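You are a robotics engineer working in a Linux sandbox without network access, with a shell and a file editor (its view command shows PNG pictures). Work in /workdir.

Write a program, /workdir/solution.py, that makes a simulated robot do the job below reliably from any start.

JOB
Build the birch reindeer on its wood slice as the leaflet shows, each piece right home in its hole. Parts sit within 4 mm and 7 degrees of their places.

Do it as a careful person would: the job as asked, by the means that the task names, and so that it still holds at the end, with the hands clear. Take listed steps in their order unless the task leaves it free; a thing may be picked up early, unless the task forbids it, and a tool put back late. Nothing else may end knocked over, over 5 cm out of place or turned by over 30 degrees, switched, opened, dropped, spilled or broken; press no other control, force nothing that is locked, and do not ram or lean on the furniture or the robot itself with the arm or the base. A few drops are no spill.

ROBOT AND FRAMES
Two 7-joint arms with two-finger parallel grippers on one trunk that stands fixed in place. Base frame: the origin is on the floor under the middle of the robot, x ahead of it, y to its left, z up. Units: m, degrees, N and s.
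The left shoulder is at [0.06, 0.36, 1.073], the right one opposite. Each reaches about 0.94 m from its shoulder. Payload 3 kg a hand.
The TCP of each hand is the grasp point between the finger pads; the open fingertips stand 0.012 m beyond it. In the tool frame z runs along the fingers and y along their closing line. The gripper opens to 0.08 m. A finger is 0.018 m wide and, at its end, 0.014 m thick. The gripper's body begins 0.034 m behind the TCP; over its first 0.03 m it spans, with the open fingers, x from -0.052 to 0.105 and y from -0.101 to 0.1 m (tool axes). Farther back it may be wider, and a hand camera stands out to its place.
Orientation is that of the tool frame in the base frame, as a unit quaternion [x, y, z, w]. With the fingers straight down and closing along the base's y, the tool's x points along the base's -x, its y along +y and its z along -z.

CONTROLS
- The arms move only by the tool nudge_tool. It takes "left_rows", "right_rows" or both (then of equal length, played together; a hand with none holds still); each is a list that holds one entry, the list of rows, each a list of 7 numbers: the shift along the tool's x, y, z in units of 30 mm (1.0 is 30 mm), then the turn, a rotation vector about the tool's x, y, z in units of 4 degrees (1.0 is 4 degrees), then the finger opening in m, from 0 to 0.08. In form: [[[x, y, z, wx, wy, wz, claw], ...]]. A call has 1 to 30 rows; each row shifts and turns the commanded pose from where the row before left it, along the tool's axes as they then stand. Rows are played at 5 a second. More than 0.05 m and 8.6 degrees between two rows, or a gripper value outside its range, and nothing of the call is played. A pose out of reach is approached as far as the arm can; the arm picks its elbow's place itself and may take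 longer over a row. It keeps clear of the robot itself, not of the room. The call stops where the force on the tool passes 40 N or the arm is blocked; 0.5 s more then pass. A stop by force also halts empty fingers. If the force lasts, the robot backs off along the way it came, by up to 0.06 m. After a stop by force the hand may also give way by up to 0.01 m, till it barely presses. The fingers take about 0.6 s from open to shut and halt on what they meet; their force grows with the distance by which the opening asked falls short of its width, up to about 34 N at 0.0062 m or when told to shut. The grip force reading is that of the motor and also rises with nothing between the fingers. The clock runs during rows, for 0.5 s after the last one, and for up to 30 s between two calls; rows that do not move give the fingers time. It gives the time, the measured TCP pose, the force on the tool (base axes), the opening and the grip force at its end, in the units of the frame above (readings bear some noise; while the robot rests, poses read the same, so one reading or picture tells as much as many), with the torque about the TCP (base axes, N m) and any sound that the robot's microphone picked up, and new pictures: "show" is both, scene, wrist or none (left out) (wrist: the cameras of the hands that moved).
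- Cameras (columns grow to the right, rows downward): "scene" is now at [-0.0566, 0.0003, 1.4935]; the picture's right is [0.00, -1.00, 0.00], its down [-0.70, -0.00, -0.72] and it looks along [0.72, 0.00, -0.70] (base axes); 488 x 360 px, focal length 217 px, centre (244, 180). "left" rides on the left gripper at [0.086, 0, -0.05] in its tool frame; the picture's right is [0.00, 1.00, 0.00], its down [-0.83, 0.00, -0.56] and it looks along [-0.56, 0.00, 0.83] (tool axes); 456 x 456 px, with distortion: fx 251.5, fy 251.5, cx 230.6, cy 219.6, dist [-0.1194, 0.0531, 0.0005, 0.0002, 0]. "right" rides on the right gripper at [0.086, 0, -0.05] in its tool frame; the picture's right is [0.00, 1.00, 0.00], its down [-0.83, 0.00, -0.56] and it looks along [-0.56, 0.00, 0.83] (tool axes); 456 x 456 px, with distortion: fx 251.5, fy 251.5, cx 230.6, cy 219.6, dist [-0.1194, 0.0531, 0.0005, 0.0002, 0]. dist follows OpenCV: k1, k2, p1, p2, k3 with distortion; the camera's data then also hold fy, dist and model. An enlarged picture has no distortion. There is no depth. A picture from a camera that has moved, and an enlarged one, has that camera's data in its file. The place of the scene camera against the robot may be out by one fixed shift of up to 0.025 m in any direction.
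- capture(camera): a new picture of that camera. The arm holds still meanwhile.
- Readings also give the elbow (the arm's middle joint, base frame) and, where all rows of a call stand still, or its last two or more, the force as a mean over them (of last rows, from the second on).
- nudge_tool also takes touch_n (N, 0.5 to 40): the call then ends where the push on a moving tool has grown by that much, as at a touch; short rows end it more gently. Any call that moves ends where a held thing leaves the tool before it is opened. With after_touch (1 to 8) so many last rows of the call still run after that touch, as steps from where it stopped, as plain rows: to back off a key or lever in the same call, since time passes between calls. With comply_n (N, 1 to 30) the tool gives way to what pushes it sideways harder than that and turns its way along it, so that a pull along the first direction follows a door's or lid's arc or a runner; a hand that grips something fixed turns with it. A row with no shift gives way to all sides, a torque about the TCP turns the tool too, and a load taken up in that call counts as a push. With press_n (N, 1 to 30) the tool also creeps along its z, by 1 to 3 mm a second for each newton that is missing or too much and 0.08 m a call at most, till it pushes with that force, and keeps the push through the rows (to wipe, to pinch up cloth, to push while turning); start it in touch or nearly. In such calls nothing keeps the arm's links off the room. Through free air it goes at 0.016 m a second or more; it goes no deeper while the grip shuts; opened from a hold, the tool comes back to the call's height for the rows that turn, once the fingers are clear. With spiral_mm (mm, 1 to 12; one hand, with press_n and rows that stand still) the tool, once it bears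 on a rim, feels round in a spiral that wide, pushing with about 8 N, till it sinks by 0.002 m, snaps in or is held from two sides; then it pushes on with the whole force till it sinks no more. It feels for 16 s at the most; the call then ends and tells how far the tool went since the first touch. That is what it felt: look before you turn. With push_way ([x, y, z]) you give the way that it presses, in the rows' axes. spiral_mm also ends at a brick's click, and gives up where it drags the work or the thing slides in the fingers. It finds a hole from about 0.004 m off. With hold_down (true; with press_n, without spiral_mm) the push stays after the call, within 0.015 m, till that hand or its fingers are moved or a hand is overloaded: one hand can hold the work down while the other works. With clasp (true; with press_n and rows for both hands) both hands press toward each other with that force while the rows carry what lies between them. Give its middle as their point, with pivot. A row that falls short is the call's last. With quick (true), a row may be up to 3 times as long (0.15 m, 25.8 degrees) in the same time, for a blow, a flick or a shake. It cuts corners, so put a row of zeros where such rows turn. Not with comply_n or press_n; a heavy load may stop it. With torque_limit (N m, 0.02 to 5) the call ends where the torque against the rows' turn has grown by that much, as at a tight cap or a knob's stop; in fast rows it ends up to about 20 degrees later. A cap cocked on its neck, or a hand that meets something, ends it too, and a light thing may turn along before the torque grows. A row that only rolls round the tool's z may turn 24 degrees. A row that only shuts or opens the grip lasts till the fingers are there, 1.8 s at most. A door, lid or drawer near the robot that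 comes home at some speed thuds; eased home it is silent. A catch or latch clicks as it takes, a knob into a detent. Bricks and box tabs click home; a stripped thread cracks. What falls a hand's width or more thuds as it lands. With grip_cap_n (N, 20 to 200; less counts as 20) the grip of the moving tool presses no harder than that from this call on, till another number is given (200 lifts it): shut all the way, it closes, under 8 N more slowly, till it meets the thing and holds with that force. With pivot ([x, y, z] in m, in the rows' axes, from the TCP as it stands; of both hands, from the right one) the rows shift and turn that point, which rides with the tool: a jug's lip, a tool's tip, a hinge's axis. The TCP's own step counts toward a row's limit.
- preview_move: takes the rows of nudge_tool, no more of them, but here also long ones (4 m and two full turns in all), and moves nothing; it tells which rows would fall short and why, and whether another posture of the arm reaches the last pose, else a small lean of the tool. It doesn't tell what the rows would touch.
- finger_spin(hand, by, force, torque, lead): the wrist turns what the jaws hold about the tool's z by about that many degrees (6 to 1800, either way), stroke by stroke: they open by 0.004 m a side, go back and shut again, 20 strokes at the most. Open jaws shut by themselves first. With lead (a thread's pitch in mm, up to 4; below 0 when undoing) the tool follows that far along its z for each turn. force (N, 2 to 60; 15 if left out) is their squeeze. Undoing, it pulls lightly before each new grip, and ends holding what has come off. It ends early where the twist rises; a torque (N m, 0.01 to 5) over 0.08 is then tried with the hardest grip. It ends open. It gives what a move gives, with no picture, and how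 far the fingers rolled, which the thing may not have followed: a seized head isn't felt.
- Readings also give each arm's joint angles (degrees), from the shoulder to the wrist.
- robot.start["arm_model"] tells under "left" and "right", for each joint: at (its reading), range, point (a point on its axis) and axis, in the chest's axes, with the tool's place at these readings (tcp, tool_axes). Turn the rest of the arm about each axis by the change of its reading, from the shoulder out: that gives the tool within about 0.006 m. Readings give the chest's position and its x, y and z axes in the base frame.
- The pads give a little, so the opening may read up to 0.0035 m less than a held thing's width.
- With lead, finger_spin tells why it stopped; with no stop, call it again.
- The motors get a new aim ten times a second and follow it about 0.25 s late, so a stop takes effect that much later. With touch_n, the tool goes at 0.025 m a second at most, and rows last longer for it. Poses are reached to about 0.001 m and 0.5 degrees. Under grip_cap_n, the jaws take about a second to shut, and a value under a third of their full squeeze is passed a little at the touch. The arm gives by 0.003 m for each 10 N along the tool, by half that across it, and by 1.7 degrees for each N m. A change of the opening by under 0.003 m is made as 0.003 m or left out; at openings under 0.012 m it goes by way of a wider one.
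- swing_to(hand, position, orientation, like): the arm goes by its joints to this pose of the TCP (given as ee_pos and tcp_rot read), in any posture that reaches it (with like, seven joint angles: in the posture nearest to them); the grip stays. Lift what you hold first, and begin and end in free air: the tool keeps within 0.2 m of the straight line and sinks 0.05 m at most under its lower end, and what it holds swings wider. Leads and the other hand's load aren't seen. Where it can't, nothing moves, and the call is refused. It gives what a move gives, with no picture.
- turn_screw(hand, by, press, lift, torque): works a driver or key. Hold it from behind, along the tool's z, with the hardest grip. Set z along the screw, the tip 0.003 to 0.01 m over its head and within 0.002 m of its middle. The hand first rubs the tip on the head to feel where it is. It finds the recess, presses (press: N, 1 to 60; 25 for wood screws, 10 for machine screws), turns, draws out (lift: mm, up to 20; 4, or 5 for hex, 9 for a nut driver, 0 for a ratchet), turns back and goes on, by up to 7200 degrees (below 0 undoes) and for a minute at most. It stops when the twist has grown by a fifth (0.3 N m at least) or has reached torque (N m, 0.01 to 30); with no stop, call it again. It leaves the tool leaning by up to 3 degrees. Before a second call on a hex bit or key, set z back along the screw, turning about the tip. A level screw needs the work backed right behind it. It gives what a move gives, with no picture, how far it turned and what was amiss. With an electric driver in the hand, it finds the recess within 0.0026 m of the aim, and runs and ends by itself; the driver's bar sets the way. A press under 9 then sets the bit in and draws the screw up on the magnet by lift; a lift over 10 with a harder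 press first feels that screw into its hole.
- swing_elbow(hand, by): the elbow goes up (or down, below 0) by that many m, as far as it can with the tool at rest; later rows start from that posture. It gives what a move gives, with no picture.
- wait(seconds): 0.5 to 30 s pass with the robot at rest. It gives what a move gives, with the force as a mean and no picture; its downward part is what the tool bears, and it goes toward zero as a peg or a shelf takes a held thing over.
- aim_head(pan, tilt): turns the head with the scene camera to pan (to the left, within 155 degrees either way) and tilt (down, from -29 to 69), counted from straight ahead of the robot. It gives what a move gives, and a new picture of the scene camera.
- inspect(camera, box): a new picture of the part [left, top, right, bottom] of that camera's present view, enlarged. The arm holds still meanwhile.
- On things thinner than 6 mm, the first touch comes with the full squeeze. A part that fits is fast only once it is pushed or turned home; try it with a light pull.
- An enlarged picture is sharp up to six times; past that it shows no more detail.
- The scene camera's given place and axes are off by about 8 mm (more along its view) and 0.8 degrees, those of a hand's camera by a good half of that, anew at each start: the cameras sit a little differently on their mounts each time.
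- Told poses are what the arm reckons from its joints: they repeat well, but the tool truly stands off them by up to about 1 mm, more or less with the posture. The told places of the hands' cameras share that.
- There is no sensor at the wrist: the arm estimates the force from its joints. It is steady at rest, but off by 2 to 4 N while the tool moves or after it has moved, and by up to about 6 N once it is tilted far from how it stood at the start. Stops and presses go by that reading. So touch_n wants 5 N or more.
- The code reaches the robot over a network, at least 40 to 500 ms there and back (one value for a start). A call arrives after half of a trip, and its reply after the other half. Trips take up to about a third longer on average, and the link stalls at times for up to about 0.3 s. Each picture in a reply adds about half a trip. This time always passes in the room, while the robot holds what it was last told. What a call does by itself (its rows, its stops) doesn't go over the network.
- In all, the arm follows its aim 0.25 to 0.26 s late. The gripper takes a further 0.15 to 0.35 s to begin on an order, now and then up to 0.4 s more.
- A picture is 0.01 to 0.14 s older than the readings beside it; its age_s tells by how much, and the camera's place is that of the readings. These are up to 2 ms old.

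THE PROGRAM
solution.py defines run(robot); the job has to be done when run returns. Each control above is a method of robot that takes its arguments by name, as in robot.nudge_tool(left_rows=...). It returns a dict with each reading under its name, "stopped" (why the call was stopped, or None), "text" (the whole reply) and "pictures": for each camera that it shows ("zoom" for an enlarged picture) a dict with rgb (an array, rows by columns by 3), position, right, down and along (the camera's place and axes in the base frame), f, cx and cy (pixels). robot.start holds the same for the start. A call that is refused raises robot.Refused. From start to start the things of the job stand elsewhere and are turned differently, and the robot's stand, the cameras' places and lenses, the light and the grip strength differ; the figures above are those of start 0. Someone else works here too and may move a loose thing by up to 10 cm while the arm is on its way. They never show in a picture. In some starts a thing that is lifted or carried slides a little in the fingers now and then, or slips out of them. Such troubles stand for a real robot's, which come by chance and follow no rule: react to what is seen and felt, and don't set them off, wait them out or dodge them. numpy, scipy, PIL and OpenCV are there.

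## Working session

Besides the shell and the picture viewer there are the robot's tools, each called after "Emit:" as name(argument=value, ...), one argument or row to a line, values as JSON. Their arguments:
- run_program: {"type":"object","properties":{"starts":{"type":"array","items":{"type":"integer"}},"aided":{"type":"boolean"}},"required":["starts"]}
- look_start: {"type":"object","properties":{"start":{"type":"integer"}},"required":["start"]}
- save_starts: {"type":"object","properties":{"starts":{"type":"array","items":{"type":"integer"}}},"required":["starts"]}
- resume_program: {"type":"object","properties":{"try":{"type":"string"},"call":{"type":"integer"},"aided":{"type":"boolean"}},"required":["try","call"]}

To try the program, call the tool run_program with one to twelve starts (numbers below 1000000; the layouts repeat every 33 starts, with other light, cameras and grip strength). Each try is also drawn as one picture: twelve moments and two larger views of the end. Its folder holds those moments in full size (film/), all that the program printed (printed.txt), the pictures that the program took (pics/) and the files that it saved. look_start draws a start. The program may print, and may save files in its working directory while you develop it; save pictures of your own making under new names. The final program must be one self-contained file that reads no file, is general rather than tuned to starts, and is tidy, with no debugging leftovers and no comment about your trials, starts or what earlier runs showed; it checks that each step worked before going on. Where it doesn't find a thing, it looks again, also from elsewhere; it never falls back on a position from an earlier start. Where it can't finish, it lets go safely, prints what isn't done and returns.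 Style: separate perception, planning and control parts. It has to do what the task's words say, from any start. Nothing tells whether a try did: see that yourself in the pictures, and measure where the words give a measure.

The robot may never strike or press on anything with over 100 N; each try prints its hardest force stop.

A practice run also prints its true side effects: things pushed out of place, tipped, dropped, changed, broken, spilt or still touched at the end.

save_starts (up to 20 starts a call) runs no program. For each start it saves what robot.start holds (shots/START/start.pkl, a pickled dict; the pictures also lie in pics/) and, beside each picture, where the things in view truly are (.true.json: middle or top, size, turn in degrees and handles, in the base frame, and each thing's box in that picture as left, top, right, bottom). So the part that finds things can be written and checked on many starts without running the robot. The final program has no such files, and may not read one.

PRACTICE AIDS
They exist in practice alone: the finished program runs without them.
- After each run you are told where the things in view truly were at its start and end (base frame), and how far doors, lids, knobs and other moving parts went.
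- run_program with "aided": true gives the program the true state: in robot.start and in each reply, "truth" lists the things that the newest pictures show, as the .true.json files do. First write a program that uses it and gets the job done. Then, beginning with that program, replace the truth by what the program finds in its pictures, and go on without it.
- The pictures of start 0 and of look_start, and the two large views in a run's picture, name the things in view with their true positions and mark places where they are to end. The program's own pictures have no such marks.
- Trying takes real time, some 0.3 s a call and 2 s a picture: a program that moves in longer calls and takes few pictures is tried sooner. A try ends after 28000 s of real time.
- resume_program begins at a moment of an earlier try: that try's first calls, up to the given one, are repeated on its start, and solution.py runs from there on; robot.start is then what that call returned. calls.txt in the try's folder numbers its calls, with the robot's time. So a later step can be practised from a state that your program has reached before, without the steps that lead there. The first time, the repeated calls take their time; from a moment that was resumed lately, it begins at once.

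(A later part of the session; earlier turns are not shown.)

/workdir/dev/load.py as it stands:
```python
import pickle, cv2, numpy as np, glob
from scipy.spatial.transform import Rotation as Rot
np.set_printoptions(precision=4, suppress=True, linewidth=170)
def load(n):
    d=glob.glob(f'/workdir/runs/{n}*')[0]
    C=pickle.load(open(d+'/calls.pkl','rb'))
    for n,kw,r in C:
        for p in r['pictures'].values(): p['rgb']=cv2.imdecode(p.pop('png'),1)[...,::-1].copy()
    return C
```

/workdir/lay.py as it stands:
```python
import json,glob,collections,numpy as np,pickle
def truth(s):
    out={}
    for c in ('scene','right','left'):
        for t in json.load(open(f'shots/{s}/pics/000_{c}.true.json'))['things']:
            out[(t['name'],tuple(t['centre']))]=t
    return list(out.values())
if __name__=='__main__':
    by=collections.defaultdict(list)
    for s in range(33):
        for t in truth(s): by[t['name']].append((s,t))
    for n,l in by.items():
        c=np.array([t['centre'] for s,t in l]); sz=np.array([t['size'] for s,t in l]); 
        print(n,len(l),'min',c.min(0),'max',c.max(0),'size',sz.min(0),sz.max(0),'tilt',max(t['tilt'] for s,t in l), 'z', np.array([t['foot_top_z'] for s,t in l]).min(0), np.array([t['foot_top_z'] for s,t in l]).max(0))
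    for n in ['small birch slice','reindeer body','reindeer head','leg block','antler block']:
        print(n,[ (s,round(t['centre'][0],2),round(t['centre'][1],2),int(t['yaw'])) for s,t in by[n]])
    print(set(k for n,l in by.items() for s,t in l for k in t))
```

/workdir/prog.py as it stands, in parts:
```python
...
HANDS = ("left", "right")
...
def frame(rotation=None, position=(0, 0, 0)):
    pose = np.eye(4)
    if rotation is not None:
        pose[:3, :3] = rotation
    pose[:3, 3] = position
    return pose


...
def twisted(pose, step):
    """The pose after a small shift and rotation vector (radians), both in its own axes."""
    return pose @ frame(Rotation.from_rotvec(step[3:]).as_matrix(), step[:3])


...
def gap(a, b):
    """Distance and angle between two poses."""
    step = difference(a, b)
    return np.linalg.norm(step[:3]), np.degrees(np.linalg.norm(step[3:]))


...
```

View /workdir/pics/lay.png

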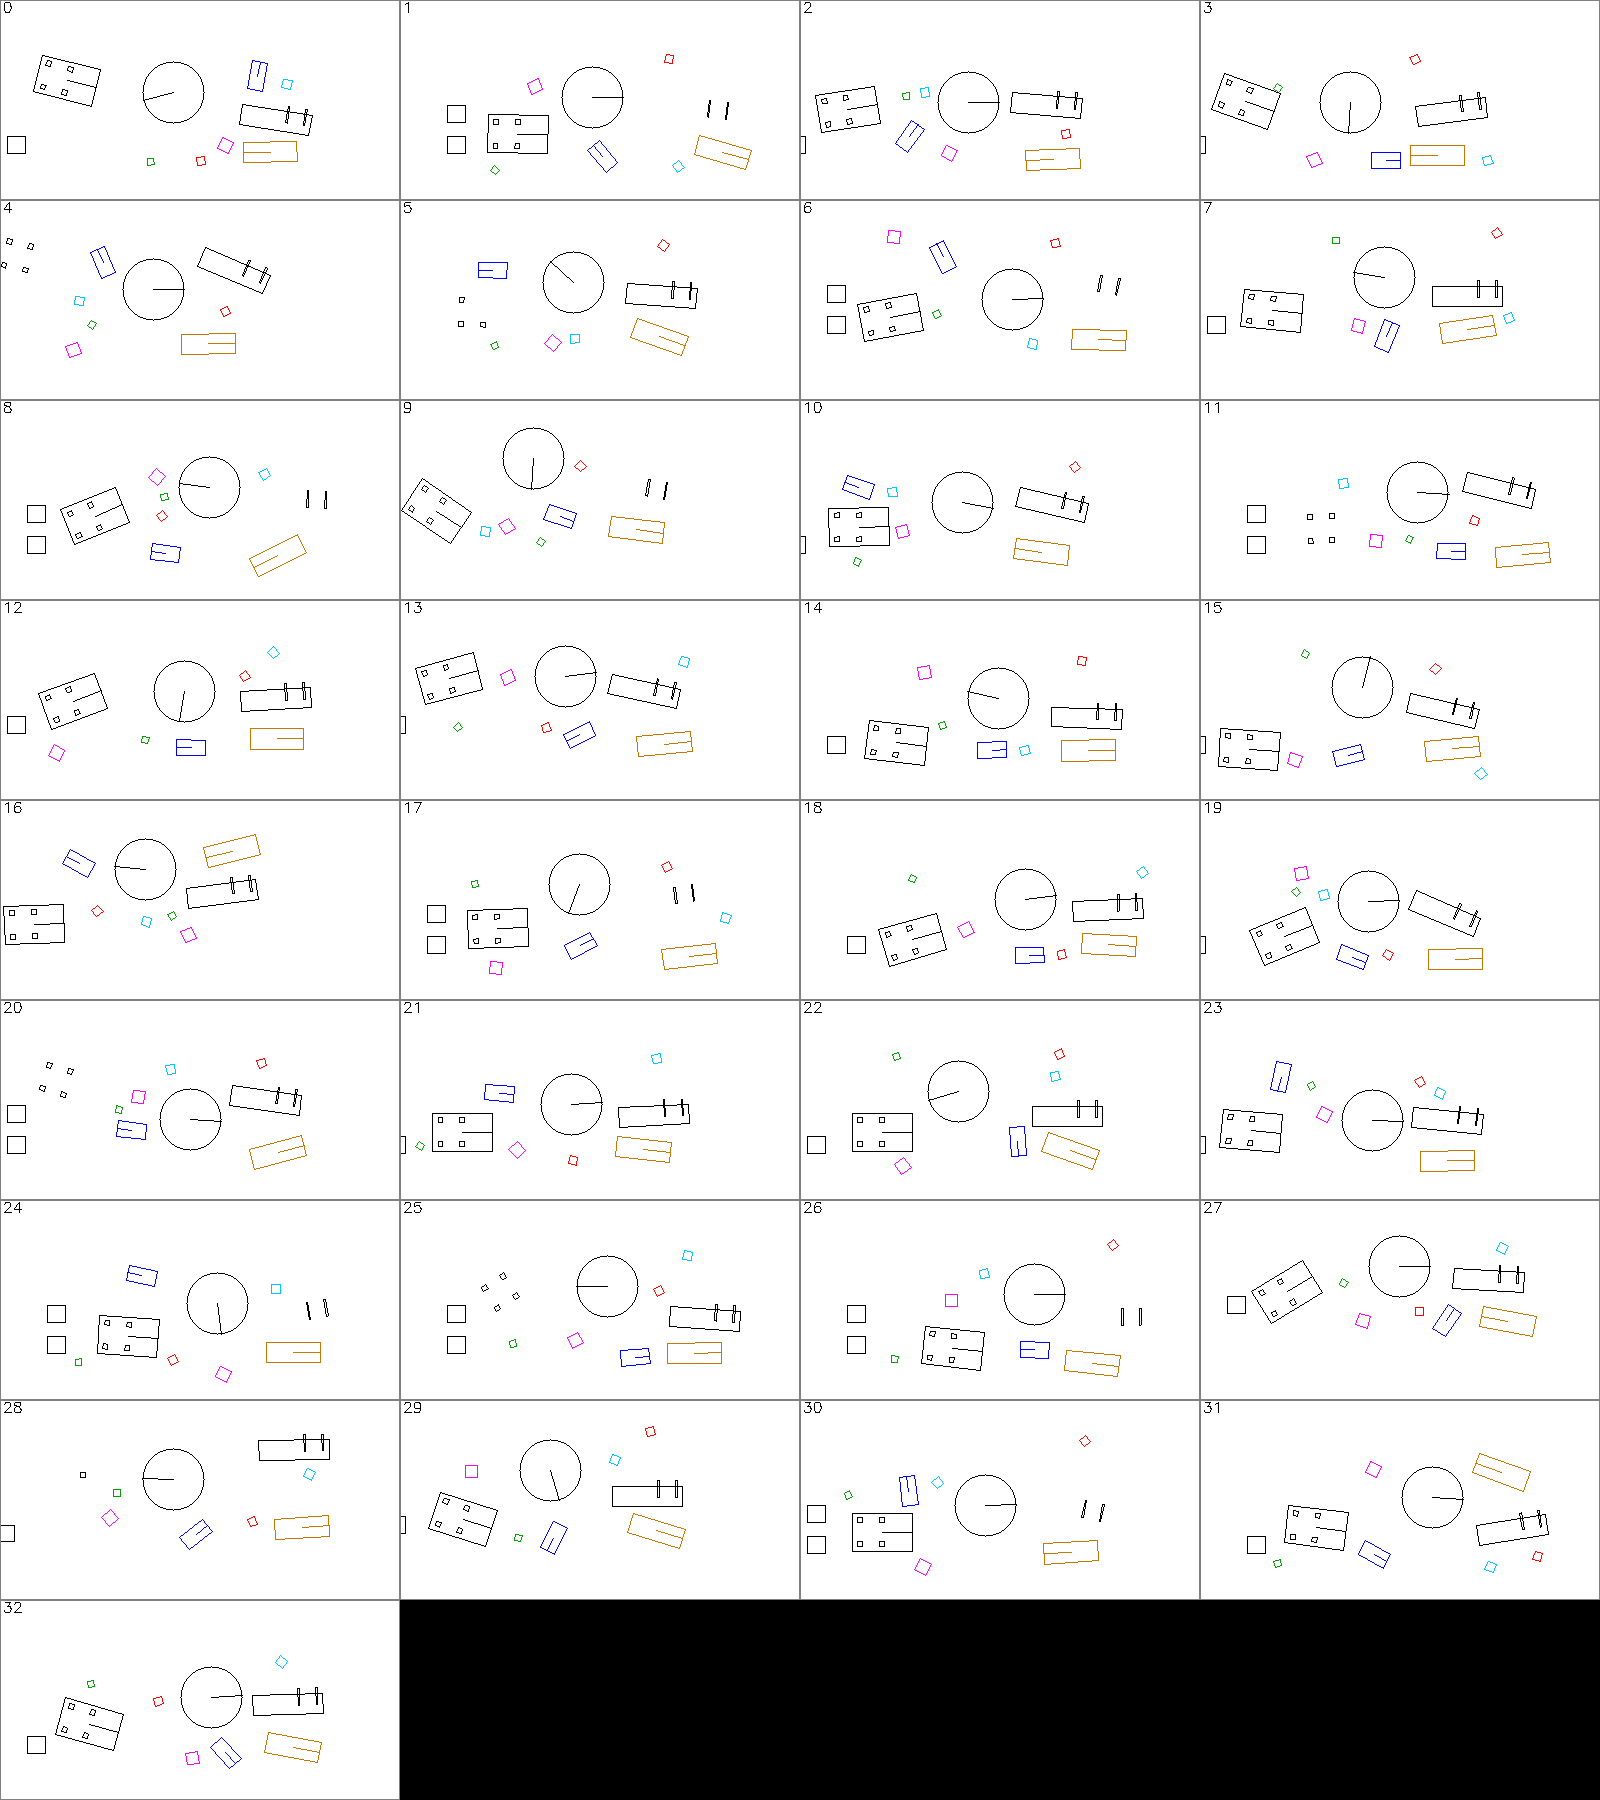

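View /workdir/pics/m2.png

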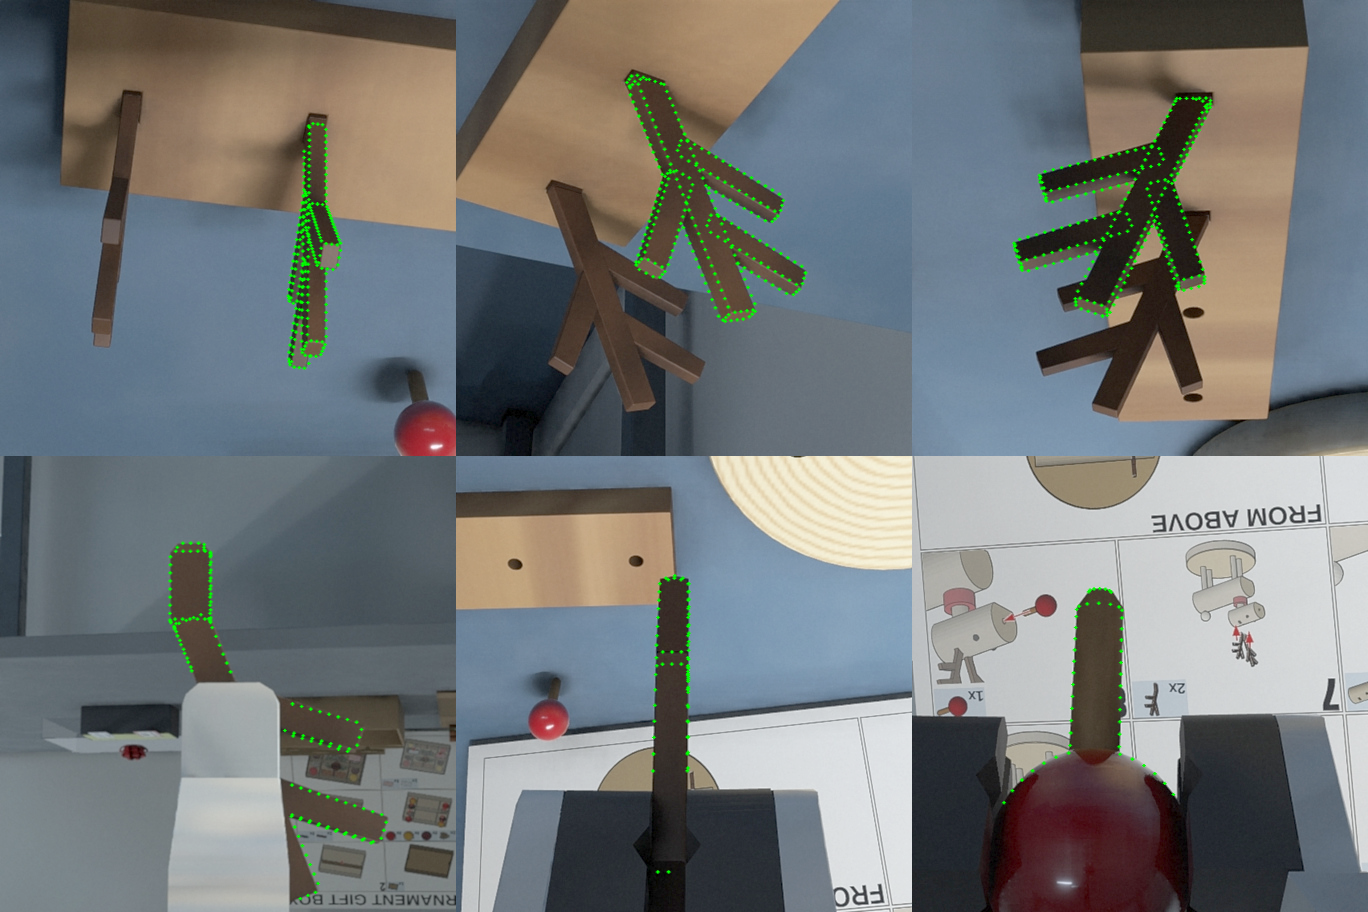

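```bash
cd /workdir && cat dev/reach.py dev/tedge.py dev/thand.py plotlay.py; sed -n 1,40p runs/015_start37/calls.txt; python lay.py | cut -c1-260 | head -40
```

```text
import sys,pickle; sys.path.insert(0,'.')
exec(open('src/00_head.py').read()+open('src/10_geometry.py').read()+open('dev/kin_dev.py').read())
from lay import truth
np.set_printoptions(precision=3,suppress=True,linewidth=200)
st=pickle.load(open('shots/0/start.pkl','rb'))
A={h:Arm(st,h) for h in HANDS}
DOWN=frame(np.diag([-1.,1,-1]))
def tool(yaw,pitch): return turn(Z,yaw)@turn(Y,-pitch)@DOWN
def stretch(h,T):
    # least distance shoulder-wrist; wrist on circle radius .088 about tool z, .207 behind; joint-5/6 structure
    c=T[...,:3,3]-0.207*T[...,:3,2]-A[h].shoulder
    z=(c*T[...,:3,2]).sum(-1); r=np.sqrt((c*c).sum(-1)-z*z)
    return np.hypot(z,r-0.088)
if __name__=='__main__':
  for s in range(33):
    tr=truth(s); g=lambda n:[t for t in tr if t['name']==n]
    P=lambda t,z:shift(*t['centre'][:2],z)@turn(Z,t['yaw']+180)
    S=P(g('small birch slice')[0],0)
    line=[]
    for face in (0,180):
        F=S@turn(Z,face)
        def best(pick,place,sym,maxt,off=0,tilts=None):
            b=(9,)
            for h in HANDS:
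                for t in range(-maxt,maxt+1,15):
                    pk=min(stretch(h,pick@tool(y,t)) for y in (range(0,360,20) if sym else (0,)))
                    pl=min(stretch(h,place@tool(y,t)) for y in (range(0,360,20) if sym else (0,)))
                    v=max(pk,pl); k=max(v,0.70)+abs(t)*1e-5
                    if k<b[0]: b=(k,h[0],t,pk,pl)
            return f"{b[1]}{b[2]:+3d}" + ('      ' if b[0]<0.701 else f"!{int(b[3]*1000)-700:+d}/{int(b[4]*1000)-700:+d}")
        legs=g('thin birch leg'); far=max(legs,key=lambda t:np.hypot(t['centre'][0]-.06,t['centre'][1]-.36))
        o=[best(P(far,.825),F@shift(0.04,0,.83),1,45), best(P(g('reindeer body')[0],.757),F@shift(0,0,.84),0,45),
           best(P(g('thick birch neck')[0],.795),F@shift(.044,0,.9),1,45),best(P(g('white pompom tail')[0],.77),F@shift(-.054,0,.88),1,45),
           best(P(g('red collar ring')[0],.752),F@shift(.044,0,.9),1,30),best(P(g('reindeer head')[0],.754),F@shift(.058,0,.91),0,45)]
        for a,sd in zip(g('brown antler'),(90,-90)): o.append(best(P(a,.79),F@shift(.044,0,.955)@turn(Z,sd),0,45))
        line.append(' '.join(o))
    print(s,S[:2,3],int(heading(S[:3,0])),'\n   ',line[0],'\n   ',line[1])
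from tsurvey import *
from load import load
def draw(view,E,kind,pose,col=(0,255,0),im=None):
    im=(255*(view.image/255.)**0.7).astype('u1').copy() if im is None else im
    e=E.visible_edge(kind,pose)
    for q in view.project(e[:,0])[0]: cv2.circle(im,tuple(int(a*16) for a in q),18,col,-1,cv2.LINE_AA,4)
    return im
def zooms(run):
    out=[]
    for n,kw,r in load(run):
        if 'left_ee_pos' in r: last=r
        if n=='inspect' and kw['camera']!='scene':
            h=kw['camera']; T=frame(Rot.from_quat(last[h+'_tcp_rot']).as_matrix(),last[h+'_ee_pos'])
            out.append((mkview(r['pictures']['zoom'],T,h,MOUNT[h],last[h+'_width']),r.get('truth') or []))
    return out
from scipy.spatial.transform import Rotation as Rot
TABLE=box((-500,-2000,0),(2000,2000,740))
if __name__=='__main__':
    rng=np.random.default_rng(1)
    TT=true_things(survey_data('015_start53')[1]); out=[]
    for k,(v,tr) in enumerate(zooms('008')):
        c=[t for t in TT if t.kind.grips or t.kind is SLICE]
        t=min(c,key=lambda t:np.linalg.norm(v.project(t.position+(0.03*Z if t.kind is ANTLER else 0))[0]-228))
        E=EdgeFinder(v,[TABLE]+[s for o in TT if o is not t for s in o.solids]); L=Leeway((5,5,0.7),(0.7,0.7,6))
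        t0=time.time(); ref=E.measure(t.kind,t.pose,L); dt=time.time()-t0
        res=[]
        for i in range(6):
            g=nudged(t.pose,(rng.normal(size=6)*L.sigma*[1,1,.5,.5,.5,1])[None])[0]; s=E.measure(t.kind,g,L); res.append(f"{t.kind.apart(s.pose,ref.pose)*1000:.1f}/{s.support:.2f}")
        far=[E.measure(t.kind,moved(t.pose,o),L).support for o in ((0.03,0,0),(0,0.03,0),(-0.03,0.0,0))]
        flip=E.measure(t.kind,t.pose@(at_mm(17)@turn(Z,180)@at_mm(-17) if t.kind is ANTLER else turn(Z,180)),L).support
        print(k,t.kind.name,f"{dt:.2f}s",f"sup {ref.support:.2f}",((ref.pose[:3,3]-t.position)*1000).round(1),' '.join(res),'far',np.round(far,2),f'flip {flip:.2f}')
        out.append(draw(v,E,t.kind,ref.pose))
    cv2.imwrite('pics/m1.png',np.hstack([out[i] for i in (13,14,15)])[...,::-1])
from tedge import *
Zs=zooms('013'); C=load('013'); TR=[]
for n,kw,r in C:
    if 'left_ee_pos' in r: last=r
    if n=='inspect': TR.append((frame(Rot.from_quat(last['right_tcp_rot']).as_matrix(),last['right_ee_pos']),last['right_width']))
out=[]
g=at_mm(8,0,28)@DOWN
for k in (0,1,2,3,4,5,8,9):
    v=Zs[k][0]; T,w=TR[k]; kind=ANTLER if k<8 else NOSE
    if k>=8: g=turn(Y,-25)@DOWN
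    bl=[s.at(T) for s in gripper_solids(w)] if v.hand=='left' else []
    E=EdgeFinder(v,bl); L=Leeway((3,0.3 if v.hand=='right' else 1.5,3),(1,5,1),T[:3,:3])
    s=E.measure(kind,T@inverse(g),L); d=difference(np.eye(4),inverse(T)@s.pose@g)
    tip=apply(inverse(T),apply(s.pose,[0,0,-kind.entry if k<8 else -.0265]))-apply(inverse(g),[0,0,-kind.entry if k<8 else -.0265])
    print(k,v.hand,f'{s.support:.2f}',(d[:3]*1000).round(2),np.degrees(d[3:]).round(2),'tip',(tip*1000).round(2))
    out.append(draw(v,E,kind,s.pose))
a=cv2.imread('pics/m1.png')[...,::-1]
cv2.imwrite('pics/m2.png',np.vstack([a,np.hstack([out[i] for i in (0,4,7)])])[...,::-1])
from lay import *
import cv2
S=420
tiles=[]
for s in range(33):
    im=np.full((200,400,3),255,np.uint8)
    def px(x,y): return (int(200-y*S*0.95),int(200-(x-0.48)*S*0.95))
    for t in truth(s):
        a=np.radians(t['yaw']); c=np.array(t['centre'][:2]); u=np.array([np.cos(a),np.sin(a)]); v=np.array([-u[1],u[0]])
        l,w=t['size'][:2]
        col={'red nose':(0,0,255),'red collar ring':(255,0,255),'white pompom tail':(255,200,0),'thick birch neck':(0,160,0),'reindeer head':(255,0,0),'reindeer body':(0,120,200)}.get(t['name'],(0,0,0))
        P=np.array([px(*(c+i*l/2*u+j*w/2*v)) for i,j in((1,1),(1,-1),(-1,-1),(-1,1))])
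        if 'slice' in t['name']: cv2.circle(im,px(*c),int(l/2*S*.95),col,1)
        else: cv2.polylines(im,[P],True,col,1)
        if l>0.07: cv2.line(im,px(*c),px(*(c+u*l/2)),col,1)
    cv2.putText(im,str(s),(2,12),0,0.5,(0,0,0)); cv2.rectangle(im,(0,0),(399,199),(128,128,128))
    tiles.append(im)
while len(tiles)%4: tiles.append(tiles[0]*0)
cv2.imwrite('pics/lay.png',np.vstack([np.hstack(tiles[i:i+4]) for i in range(0,len(tiles),4)]))
1 1.8 s nudge_tool
2 5.7 s nudge_tool
3 6.3 s inspect
4 7.2 s inspect
5 10.1 s nudge_tool
6 10.7 s inspect
7 11.5 s inspect
8 13.9 s nudge_tool
9 14.4 s inspect
10 18.6 s nudge_tool
11 22.6 s nudge_tool
12 23.1 s inspect
13 23.8 s inspect
14 26.5 s nudge_tool
15 27.0 s inspect
16 27.7 s inspect
17 30.6 s nudge_tool
18 31.1 s inspect
small birch slice 33 min [ 0.678 -0.087  0.752] max [0.835 0.167 0.752] size [0.156 0.156 0.024] [0.156 0.156 0.024] tilt 0 z [0.74  0.764] [0.74  0.764]
thin birch leg 128 min [0.577 0.115 0.788] max [0.877 0.491 0.788] size [0.012 0.012 0.085] [0.012 0.012 0.085] tilt 0 z [0.746 0.831] [0.746 0.831]
reindeer body 33 min [ 0.572 -0.308  0.761] max [ 0.853 -0.021  0.761] size [0.135 0.051 0.043] [0.135 0.051 0.043] tilt 0 z [0.74  0.783] [0.74  0.783]
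thick birch neck 33 min [ 0.554 -0.024  0.77 ] max [0.879 0.45  0.77 ] size [0.016 0.016 0.06 ] [0.016 0.016 0.06 ] tilt 0 z [0.74 0.8 ] [0.74 0.8 ]
red collar ring 33 min [ 0.545 -0.064  0.747] max [0.889 0.359 0.747] size [0.03  0.03  0.014] [0.03  0.03  0.014] tilt 0 z [0.74  0.754] [0.74  0.754]
reindeer head 33 min [ 0.579 -0.144  0.757] max [0.839 0.354 0.757] size [0.072 0.039 0.034] [0.072 0.039 0.034] tilt 0 z [0.74  0.774] [0.74  0.774]
brown antler 66 min [ 0.677 -0.352  0.781] max [ 0.875 -0.081  0.781] size [0.042 0.004 0.072] [0.042 0.004 0.072] tilt 1 z [0.744 0.817] [0.744 0.817]
red nose 33 min [ 0.577 -0.345  0.758] max [0.903 0.257 0.758] size [0.02  0.02  0.036] [0.02  0.02  0.036] tilt 0 z [0.74  0.777] [0.74  0.777]
white pompom tail 33 min [ 0.546 -0.357  0.76 ] max [0.859 0.302 0.76 ] size [0.022 0.022 0.041] [0.022 0.022 0.041] tilt 0 z [0.74  0.781] [0.74  0.781]
antler block 25 min [ 0.655 -0.282  0.75 ] max [ 0.856 -0.056  0.75 ] size [0.05  0.176 0.02 ] [0.05  0.176 0.02 ] tilt 0 z [0.74 0.76] [0.74 0.76]
leg block 27 min [0.607 0.118 0.75 ] max [0.784 0.415 0.75 ] size [0.15  0.095 0.02 ] [0.15  0.095 0.02 ] tilt 0 z [0.74 0.76] [0.74 0.76]
boxwood pick 41 min [0.618 0.36  0.773] max [0.746 0.56  0.773] size [0.044 0.042 0.055] [0.044 0.042 0.055] tilt 0 z [0.746 0.801] [0.746 0.801]
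brass candle cup 8 min [0.647 0.485 0.756] max [0.647 0.775 0.756] size [0.04  0.04  0.032] [0.04  0.04  0.032] tilt 0 z [0.74  0.772] [0.74  0.772]
silver ball pick 1 min [0.695 0.762 0.773] max [0.695 0.762 0.773] size [0.032 0.032 0.055] [0.032 0.032 0.055] tilt 0 z [0.746 0.801] [0.746 0.801]
tall red candle 1 min [0.67  0.84  0.801] max [0.67  0.84  0.801] size [0.022 0.021 0.11 ] [0.022 0.021 0.11 ] tilt 0 z [0.746 0.856] [0.746 0.856]
small birch slice [(0, 0.75, 0.07, 105), (1, 0.74, 0.02, -90), (2, 0.72, 0.08, -90), (3, 0.72, 0.12, 175), (4, 0.76, 0.12, -90), (5, 0.78, 0.07, 48), (6, 0.73, -0.03, -89), (7, 0.79, 0.04, 81), (8, 0.76, -0.03, 83), (9, 0.83, 0.17, 176), (10, 0.72, 0.09, -100)
reindeer body [(0, 0.6, -0.18, 91), (1, 0.6, -0.31, -106), (2, 0.58, -0.13, 92), (3, 0.59, -0.09, 90), (4, 0.62, -0.02, -89), (5, 0.64, -0.15, -109), (6, 0.63, -0.25, -91), (7, 0.66, -0.17, -81), (8, 0.59, -0.2, 117), (9, 0.66, -0.09, -97), (10, 0.6, -0.1, 82)
reindeer head [(0, 0.79, -0.14, -11), (1, 0.59, -0.01, 40), (2, 0.64, 0.23, -36), (3, 0.58, 0.04, -90), (4, 0.82, 0.24, 23), (5, 0.81, 0.27, 89), (6, 0.84, 0.14, 27), (7, 0.64, 0.03, -22), (8, 0.6, 0.09, 83), (9, 0.69, 0.1, -109), (10, 0.76, 0.35, 71), (11, 0.
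leg block [(0, 0.78, 0.33, -104), (1, 0.65, 0.21, -91), (2, 0.71, 0.38, -81), (3, 0.73, 0.39, -110), (6, 0.69, 0.27, -79), (7, 0.7, 0.32, -95), (8, 0.69, 0.26, -68), (9, 0.7, 0.41, -124), (10, 0.66, 0.35, -89), (12, 0.73, 0.32, -70), (13, 0.78, 0.38, -75), (14
antler block [(0, 0.68, -0.19, -9), (2, 0.72, -0.12, -5), (3, 0.7, -0.13, 7), (4, 0.8, -0.09, -23), (5, 0.74, -0.15, -4), (7, 0.74, -0.17, 0), (10, 0.72, -0.13, -13), (11, 0.75, -0.25, -14), (12, 0.73, -0.19, 3), (13, 0.75, -0.11, -12), (14, 0.69, -0.22, -2), 
{'centre', 'yaw', 'foot_top_z', 'name', 'box', 'tilt', 'size'}
```

```bash
cd /workdir && cut -c1-220 runs/013_start20/printed.txt | head -60; python - <<'E'
import sys; sys.path.insert(0,'dev'); sys.path.insert(0,'.')
from load import *
from prog import *
for run in ('013','011'):
    C=load(run); last=C[0][2]; cmd={h:frame(Rot.from_quat(last[h+'_tcp_rot']).as_matrix(),last[h+'_ee_pos']) for h in HANDS}
    for i,(n,kw,r) in enumerate(C[1:]):
        if n!='nudge_tool': 
            if 'left_ee_pos' in r: last=r
            continue
        for h in HANDS:
            if h+'_rows' in kw:
                P=lambda r:frame(Rot.from_quat(r[h+'_tcp_rot']).as_matrix(),r[h+'_ee_pos'])
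                A=P(last); B=cmd[h]
                for row in kw[h+'_rows'][0]:
                    st=np.r_[np.array(row[:3])*.03,np.radians(row[3:6])*4]; A=twisted(A,st); B=twisted(B,st)
                cmd[h]=B
                if run=='013' and i>20: print(i,h,len(kw[h+'_rows'][0]),'fromMeas',((P(r)-A)[:3,3]*1000).round(1),round(gap(P(r),A)[1],2),'fromCmd',((P(r)-B)[:3,3]*1000).round(1),r[h+'_ft_force'],r['stopped'])
        last=r
E
```

```text
shut t 16.6 p [0.1 0.8 0.3] F [-1.1, 0.7, -1.5] w 0.0041 32.7 []
above t 59.0 p [ 0.1 -0.1  4.4] F [-0.5, 1.6, -1.0] w 0.0041 32.6 []
[([0.737, -0.239, 0.781], -8.0, 1, [0.744, 0.817]), ([0.742, -0.195, 0.8], -8.0, 1, [0.764, 0.837])]
in t 61.9 p [ 0.4  0.1 -4.7] F [-1.6, 1.7, 0.1] w 0.0041 33.1 []
in t 69.6 p [  0.8   0.5 -15.5] F [-4.9, -0.3, 7.2] w 0.0041 33.1 []
cmd [  0.   0. -19.]
[([0.737, -0.239, 0.781], -8.0, 1, [0.744, 0.817]), ([0.743, -0.194, 0.781], -8.0, 1, [0.744, 0.817])]
open t 73.3 p [  0.9   0.5 -15.5] F [-2.2, 0.7, -0.5] w 0.03 0.0 []
[([0.737, -0.239, 0.781], -8.0, 1, [0.744, 0.817]), ([0.743, -0.194, 0.781], -8.0, 1, [0.744, 0.817])]
shut t 89.1 p [0.5 0.1 0. ] F [-1.5, 2.2, 1.2] w 0.0185 33.1 []
over t 116.0 p [682.   23.9 782.5] F [-0.9, -1.4, -0.6] w 0.0701 0.1 []
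down t 117.1 p [682.1  24.  780.3] F [-0.6, -1.3, -0.7] w 0.0701 0.0 []
down t 118.2 p [682.1  24.2 778.3] F [-1.2, -1.9, -0.8] w 0.0701 0.1 []
STOP stopped in row 1 (left hand): the force on the tool passed its limit at 40 N (the readings are from after the stop); the commanded pose is now the measured one
down t 119.8 p [682.   24.  776.6] F [-0.1, -2.4, -1.2] w 0.0701 0.0 ['stops so far: 1, the hardest at 40 N', 'stopped in row 1 (left hand): the force on the tool passed its limit at 40 N (the readings are from after the
down t 121.0 p [681.8  24.  776.4] F [-2.1, -1.5, 2.9] w 0.0701 0.1 ['stops so far: 1, the hardest at 40 N']
down t 122.1 p [681.8  24.  776.4] F [-4.1, -0.5, 6.8] w 0.0701 0.0 ['stops so far: 1, the hardest at 40 N']
down t 123.2 p [681.8  24.  776.4] F [-6.0, 0.7, 10.8] w 0.0701 0.0 ['stops so far: 1, the hardest at 40 N']
down t 124.4 p [681.8  24.  776.4] F [-8.1, 1.8, 14.9] w 0.0701 0.1 ['stops so far: 1, the hardest at 40 N']
drag t 126.8 p [655.2  22.9 776.5] F [2.2, -2.1, 13.5] w 0.0698 0.0 ['stops so far: 1, the hardest at 40 N']
[([0.658, 0.022, 0.752], -93.0, 0, [0.74, 0.764])]
STOP stopped in row 11 (left hand): the force on the tool passed its limit at 40 N (the readings are from after the stop); the commanded pose is now the measured one
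turn t 130.5 p [656.   24.3 776.6] F [-0.5, -0.9, 0.3] w 0.0701 0.2 ['stops so far: 2, the hardest at 40 N', 'stopped in row 11 (left hand): the force on the tool passed its limit at 40 N (the readings are from after the
[([0.656, 0.022, 0.752], -91.0, 0, [0.74, 0.764])]
21 left 4 fromMeas [ 0.2 -0.5 -0.1] 0.3 fromCmd [-0.4  0.3 -0.1] [2.2, -2.9, -0.8] None
23 left 1 fromMeas [-0.  -0.7  0.3] 0.23 fromCmd [-0.4 -0.3  0.2] [1.3, -3.6, -1.0] None
24 left 4 fromMeas [ 0.2  0.5 -0.2] 0.15 fromCmd [-0.2  0.2 -0. ] [1.2, -3.4, -1.4] None
27 left 2 fromMeas [ 0.2 -0.4 -0.3] 0.28 fromCmd [-0.1 -0.3 -0.3] [2.3, -2.5, -1.8] None
28 left 10 fromMeas [-0.5 -0.5 -1.1] 0.51 fromCmd [-0.7 -0.7 -0.1] [-0.9, -3.1, -1.4] None
29 right 5 fromMeas [0.6 0.5 0.3] 0.38 fromCmd [0.3 0.2 0. ] [0.4, 1.3, -0.9] None
30 right 5 fromMeas [-1.7 -0.6 -0.3] 0.3 fromCmd [ 0.1 -0.1 -0.3] [-1.9, 0.9, -1.1] None
31 right 3 fromMeas [ 0.2 -0.2  0.4] 0.39 fromCmd [ 0.4 -0.4  0.1] [-0.5, 1.2, -0.4] None
32 right 7 fromMeas [-0.1  0.  -0.2] 0.0 fromCmd [ 0.3 -0.4 -0.1] [-0.5, 1.1, -0.8] None
33 right 1 fromMeas [ 0.2 -0.1 -0.5] 0.26 fromCmd [ 0.5 -0.5 -0.6] [-0.5, 1.6, -0.9] None
34 right 7 fromMeas [-0.1  0.  -0.1] 0.0 fromCmd [ 0.4 -0.5 -0.7] [-0.5, 1.6, -1.0] None
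36 right 7 fromMeas [ 0.3  0.2 -0.1] 0.0 fromCmd [ 0.7 -0.3 -0.8] [-1.6, 1.7, 0.1] None
37 right 3 fromMeas [-0.1  0.1  0.5] 0.0 fromCmd [ 0.6 -0.2 -0.3] [-1.3, 1.6, -0.2] None
38 right 3 fromMeas [ 0.1  0.  -0. ] 0.0 fromCmd [ 0.7 -0.2 -0.3] [-1.1, 0.9, -0.2] None
39 right 3 fromMeas [-0.2  0.  -0.3] 0.0 fromCmd [ 0.5 -0.2 -0.6] [-1.6, 0.7, -0.4] None
40 right 3 fromMeas [0.4 0.2 1.1] 0.0 fromCmd [ 0.9 -0.   0.5] [-2.8, 0.4, 1.6] None
41 right 3 fromMeas [0.2 0.1 2.9] 0.16 fromCmd [1.1 0.1 3.4] [-4.9, -0.3, 7.2] None
42 right 1 fromMeas [ 0.1 -0.  -2. ] 0.11 fromCmd [1.2 0.1 1.4] [-3.6, 0.3, 4.0] None
44 right 1 fromMeas [0. 0. 0.] 0.11 fromCmd [1.2 0.1 1.4] [-2.2, 0.7, -0.5] None
45 right 4 fromMeas [-0.4  0.2 -1.8] 0.0 fromCmd [ 0.7  0.4 -0.4] [-0.8, 1.3, -1.5] None
47 right 6 fromMeas [-0.6 -1.8 -0.3] 0.11 fromCmd [-0.2 -0.6 -0.7] [-0.8, 0.0, -1.2] None
48 right 4 fromMeas [-0.2  0.1  1. ] 0.33 fromCmd [-0.5 -0.4  0.3] [-0.9, 2.3, 1.1] None
49 right 6 fromMeas [1.8 0.8 0. ] 0.59 fromCmd [0.9 0.2 0.3] [-1.7, 1.5, 0.8] None
50 right 3 fromMeas [-0.8 -0.5 -0.6] 0.14 fromCmd [ 0.1 -0.3 -0.3] [-1.0, 0.9, 1.0] None
51 right 4 fromMeas [-0.  -0.1 -0.1] 0.25 fromCmd [ 0.3 -0.4 -0.4] [-1.3, 2.8, 1.0] None
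52 right 3 fromMeas [-0.2  0.1 -0.1] 0.0 fromCmd [ 0.1 -0.3 -0.5] [-1.1, 2.6, 0.8] None
53 right 1 fromMeas [-0.2  0.2 -0.1] 0.26 fromCmd [-0.1 -0.1 -0.6] [-1.1, 2.4, 1.2] None
54 right 1 fromMeas [ 0.7 -0.1  0.1] 0.0 fromCmd [ 0.6 -0.2 -0.5] [-1.5, 2.2, 1.2] None
55 right 4 fromMeas [-0.1 -0.1  0.1] 0.11 fromCmd [ 0.4 -0.4 -0.4] [-0.4, 2.9, -1.7] None
56 right 7 fromMeas [-0.4  0.5  0.5] 0.25 fromCmd [ 0.1 -0.6  0.1] [-2.1, 3.5, 0.7] None
57 right 6 fromMeas [-0.5  0.2 -0.6] 0.5 fromCmd [-0.1  0.4 -0.1] [0.1, 2.5, 1.0] None
58 right 4 fromMeas [ 0.4  0.2 -0.1] 0.18 fromCmd [ 0.3  0.6 -0.2] [-0.4, 2.7, 0.8] None
59 left 14 fromMeas [-0.5  1.6 -0.5] 0.44 fromCmd [0.1 1.  0.2] [-3.8, 2.6, -2.1] None
60 left 4 fromMeas [-0.3 -0.5 -0.4] 0.2 fromCmd [-0.2  0.5 -0.2] [-2.8, 2.1, -2.6] None
63 right 3 fromMeas [-2.   3.  -0.1] 0.63 fromCmd [ 0.2  0.7 -0.7] [-0.9, 1.9, 0.7] None
64 right 8 fromMeas [-0.2 -0.4 -1.4] 0.23 fromCmd [-0.7  0.4 -0.7] [-0.1, 2.4, -2.4] None
65 left 13 fromMeas [-0.   1.3 -0.2] 0.29 fromCmd [0.9 0.5 0.2] [0.5, -2.5, -1.1] None
66 left 6 fromMeas [-0.4  0.4  0.1] 0.38 fromCmd [0.3 1.1 0.3] [-0.7, -1.3, -0.6] None
67 left 3 fromMeas [ 0.  -0.1  0.4] 0.11 fromCmd [0.3 1.  0.7] [-0.9, -1.4, -0.6] None
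68 left 1 fromMeas [ 0.1  0.1 -0.2] 0.0 fromCmd [0.4 1.1 0.5] [-0.6, -1.3, -0.7] None
69 left 1 fromMeas [ 0.   0.2 -0. ] 0.0 fromCmd [0.4 1.3 0.5] [-1.2, -1.9, -0.8] None
70 left 1 fromMeas [-0.1 -0.2  0.3] 0.11 fromCmd [0.3 1.1 0.8] [-0.1, -2.4, -1.2] stopped in row 1 (left hand): the force on the tool passed its limit at 40 N (the readings are from after the stop); the commanded pose is now the measured one
71 left 1 fromMeas [-0.2  0.   1.8] 0.0 fromCmd [0.1 1.1 2.6] [-2.1, -1.5, 2.9] None
72 left 1 fromMeas [0. 0. 2.] 0.11 fromCmd [0.1 1.1 4.6] [-4.1, -0.5, 6.8] None
73 left 1 fromMeas [-0.  0.  2.] 0.0 fromCmd [0.1 1.1 6.6] [-6.0, 0.7, 10.8] None
74 left 1 fromMeas [-0.  0.  2.] 0.0 fromCmd [0.  1.1 8.6] [-8.1, 1.8, 14.9] None
75 left 7 fromMeas [ 3.4 -1.1  0.2] 0.36 fromCmd [3.4 0.  8.8] [2.2, -2.1, 13.5] None
77 left 11 fromMeas [0.8 1.4 0.1] 5.4 fromCmd [4.2 1.4 8.9] [-0.5, -0.9, 0.3] stopped in row 11 (left hand): the force on the tool passed its limit at 40 N (the readings are from after the stop); the commanded pose is now the measured one
79 left 2 fromMeas [-0.2  0.2 -0.3] 0.16 fromCmd [4.3 1.3 8.6] [0.0, -1.2, -2.1] None
```

```bash
cd /workdir && python - <<'E'
import sys; sys.path.insert(0,'dev'); sys.path.insert(0,'.')
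from load import *
from prog import *
import glob,os
seen=0
for run in sorted(os.path.basename(d) for d in glob.glob('runs/0*'))[3:13]:
    if not os.path.exists(f'runs/{run}/calls.pkl'): continue
    C=load(run); last=C[0][2]
    P=lambda r,h:frame(Rot.from_quat(r[h+'_tcp_rot']).as_matrix(),r[h+'_ee_pos'])
    cmd={h:P(last,h) for h in HANDS}; nxt=0
    for i,(n,kw,r) in enumerate(C[1:]):
        if n!='nudge_tool': continue
        for h in HANDS:
            if h+'_rows' in kw:
                for row in kw[h+'_rows'][0]: cmd[h]=twisted(cmd[h],np.r_[np.array(row[:3])*.03,np.radians(row[3:6])*4])
        if 'reach' in r['text'] or nxt:
            print(run,i,[l[:230] for l in r['text'].split('\n') if 'reach' in l],[((P(r,h)-cmd[h])[:3,3]*1000).round(1) for h in HANDS],r['left_joint angles'],r['right_joint angles']); nxt='reach' in r['text']
        if r['stopped']: break
for run in ('006','013','015_start37'):
    C=load(run); prev={}
    for n,kw,r in C:
        if n=='nudge_tool':
            for h in HANDS:
                q=np.array(r[h+'_joint angles'])
                if h not in prev or np.abs(q-prev[h]).max()>12: print(run,h[0],q,np.round(r[h+'_ee_pos'],2),P(r,h)[:3,2].round(2)); prev[h]=q
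E
```

```text
006_start20 33 ['right hand out of reach, approached as far as the arm can: row 4 (row 4: the arm is stretched; short by 0.017 m and 2.0 degrees)'] [array([ 0.9, -0.1,  0.2]), array([  5. , -20.1,  74.4])] [-4.3, -27.4, -7.7, 141.7, -3.9, 65.5, -9.7] [28.1, 68.8, 7.9, 35.4, -5.0, 93.7, 7.9]
006_start20 35 [] [array([ 0.8, -0.6,  0.1]), array([  4.9, -20. ,  71.2])] [-4.3, -27.4, -7.7, 141.7, -3.9, 65.6, -9.7] [30.3, 28.2, 0.9, 119.6, -15.7, 10.2, 21.4]
006 l [ -4.4 -27.5  -7.7 141.8  -4.   65.5  -9.7] [0.45 0.45 1.1 ] [ 0.  0. -1.]
006 r [ 12.1  -1.    8.2 133.1   0.2  47.9  20.2] [ 0.53 -0.18  0.99] [ 0.  0. -1.]
006 r [ 38.7  -7.2  -9.7 153.4 110.9  75.1  76.6] [0.38 0.01 1.05] [-0.06  1.   -0.  ]
006 r [ 29.6  -7.1  -0.6 153.4 111.3  76.2 -13.1] [0.38 0.01 1.05] [-0.06  1.   -0.  ]
006 r [ 18.4  -4.1  -0.3 126.7   0.   57.5  18.2] [ 0.55 -0.2   1.05] [-0.  0. -1.]
006 r [26.7 40.   6.3 88.9 -5.3 51.5 10.1] [0.66 0.01 0.88] [-0. -0. -1.]
006 r [42.  45.  -9.3 87.8 -3.9 43.8 68.6] [0.67 0.03 0.84] [ 0.15 -0.09 -0.98]
006 r [ 14.6  35.8  16.7  90.9 -12.   55.1 -44.8] [ 0.67 -0.03  0.92] [-0. -0. -1.]
006 r [ 19.6  47.4  18.9  80.7 -29.2  56.  -80.2] [0.68 0.02 0.86] [ 0.11 -0.14 -0.98]
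006 r [   9.5   40.8   25.1  100.3  -47.6   29.9 -124.1] [0.66 0.02 0.86] [ 0.34  0.06 -0.94]
006 r [ 23.9  24.    9.6 102.5  -4.6  53.9  10.9] [ 0.61 -0.01  0.96] [-0.  0. -1.]
006 r [28.1 68.8  7.9 35.4 -5.  93.7  7.9] [0.69 0.03 0.87] [-0.28 -0.13 -0.95]
006 r [ 30.3  28.2   0.9 119.6 -15.7  10.2  21.4] [ 0.61 -0.01  0.87] [ 0.35  0.16 -0.92]
013 l [  6.2  -2.1   5.3 119.7   0.2  62.4  11.3] [0.59 0.25 1.08] [ 0.  0. -1.]
013 r [ 12.1  -1.    8.2 133.1   0.2  47.9  20.2] [ 0.53 -0.18  0.99] [ 0.  0. -1.]
013 r [10.1 27.8  4.9 84.2 -2.6 68.3 23.5] [ 0.73 -0.19  1.04] [-0. -0. -1.]
013 r [10.5 41.9  3.9 92.5 -3.4 45.6 24.3] [ 0.73 -0.19  0.84] [ 0.    0.01 -1.  ]
013 r [10.3 27.4  4.3 84.9 -1.8 67.7 23.3] [ 0.73 -0.2   1.04] [ 0.    0.01 -1.  ]
013 r [ 21.5  21.    8.3 104.1  -3.8  55.   41.2] [ 0.62 -0.05  0.98] [ 0. -0. -1.]
013 l [  10.4   18.2    3.7  104.9   49.9   64.4 -111.7] [0.65 0.1  1.04] [-0.13 -0.69 -0.71]
013 l [ 19.   -4.3  11.7 137.6  76.7  21.4 -96.5] [0.54 0.08 1.04] [ 0.36 -0.61 -0.7 ]
013 l [-14.9 -10.6  14.2 129.    3.5  61.3  -2.4] [0.55 0.36 1.08] [ 0.   -0.01 -1.  ]
013 r [10.7 27.5  4.  84.7 -2.  67.7 23.6] [ 0.73 -0.19  1.04] [ 0. -0. -1.]
013 r [11.1 41.2  3.3 92.5 -3.  46.6 23.8] [ 0.73 -0.19  0.84] [-0. -0. -1.]
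013 r [11.  27.2  3.5 85.2 -1.9 67.5 23. ] [ 0.73 -0.19  1.04] [ 0. -0. -1.]
013 r [11.2 33.8  5.2 82.8 -7.6 39.   9.9] [ 0.82 -0.16  1.04] [ 0.41  0.07 -0.91]
013 r [ 13.1  53.9   1.9  83.4 -10.2  17.5  12.7] [ 0.83 -0.15  0.82] [ 0.42  0.08 -0.9 ]
013 r [11.8 33.6  4.4 83.2 -7.4 38.6 10. ] [ 0.82 -0.16  1.04] [ 0.42  0.07 -0.91]
013 r [ 37.5  15.1  -7.1 118.7 -30.   30.5  64.8] [ 0.62 -0.05  0.98] [ 0.42 -0.08 -0.9 ]
013 l [  -0.3   20.5   21.3  105.5   45.8   57.1 -107.6] [0.64 0.05 1.03] [-0.13 -0.7  -0.71]
013 r [ 36.7   7.3  -5.  113.9 -24.1  42.6  57.3] [ 0.62 -0.05  1.08] [ 0.41 -0.08 -0.91]
013 r [ 21.1 -10.9 -20.2 129.   -4.   61.3   3.1] [ 0.55 -0.36  1.08] [ 0.  0. -1.]
013 l [ 36.8  39.1 -10.5  87.7   8.2  54.2  19.6] [0.68 0.02 0.9 ] [-0.  0. -1.]
013 l [35.3 51.2 -8.3 85.9  9.5 43.8 19. ] [0.68 0.02 0.78] [-0.  0. -1.]
013 l [ 40.7  48.3 -12.8  92.8  14.3  40.6  41.7] [0.66 0.02 0.78] [ 0.  0. -1.]
015_start37 l [-56.5 -21.5   0.  143.    0.1  58.5 -56.6] [0.29 0.71 1.06] [ 0.  0. -1.]
015_start37 r [ 30.1  -5.5   4.5 126.7   0.4  58.8  34.2] [ 0.48 -0.07  1.06] [ 0. -0. -1.]
015_start37 l [-27.7  30.2  27.9  79.3 -13.6  92.    0.9] [0.69 0.44 1.06] [-0.31 -0.01 -0.95]
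015_start37 r [10.  27.  -9.7 81.1  4.5 90.2 -0.1] [ 0.69 -0.33  1.06] [-0.31  0.   -0.95]
015_start37 l [-14.1  32.8  33.   77.4 -12.1  92.2  18.5] [0.69 0.24 1.05] [-0.31  0.   -0.95]
015_start37 r [20.1 34.7 -3.6 68.5  7.1 94.1 16.2] [ 0.69 -0.14  1.06] [-0.31 -0.   -0.95]
015_start37 l [-27.1  22.7  28.4  90.4 -10.4  87.8   2.9] [0.65 0.4  1.06] [-0.31  0.   -0.95]
015_start37 r [ 26.8  56.5   0.1  31.    8.2 108.3  28.4] [ 0.68 -0.01  1.06] [-0.31 -0.   -0.95]
015_start37 l [-35.8  10.1  40.4 109.2 -18.4  64.9 -77.2] [0.65 0.36 1.07] [-0.    0.17 -0.98]
015_start37 r [  5.7  11.9  10.7 103.9 -12.5  67.9 -68.4] [ 0.65 -0.22  1.06] [-0.   -0.17 -0.99]
015_start37 l [ -41.9   22.9   44.9  100.9  -30.6   51.6 -134.4] [0.74 0.4  1.06] [ 0.24  0.14 -0.96]
015_start37 r [   0.    22.1   22.    96.5  -18.    48.9 -150.4] [ 0.73 -0.14  1.06] [ 0.28 -0.   -0.96]
015_start37 l [ -37.2   25.7   54.5  102.5  -31.9   49.6 -149.9] [0.73 0.24 1.06] [ 0.28 -0.   -0.96]
015_start37 r [  -5.1   18.3   13.7  100.3  -17.9   50.5 -132.4] [ 0.74 -0.3   1.06] [ 0.24 -0.14 -0.96]
015_start37 l [ -10.4   35.6   47.1   87.4  -43.1   54.9 -131.4] [0.74 0.05 1.05] [ 0.34 -0.   -0.94]
```

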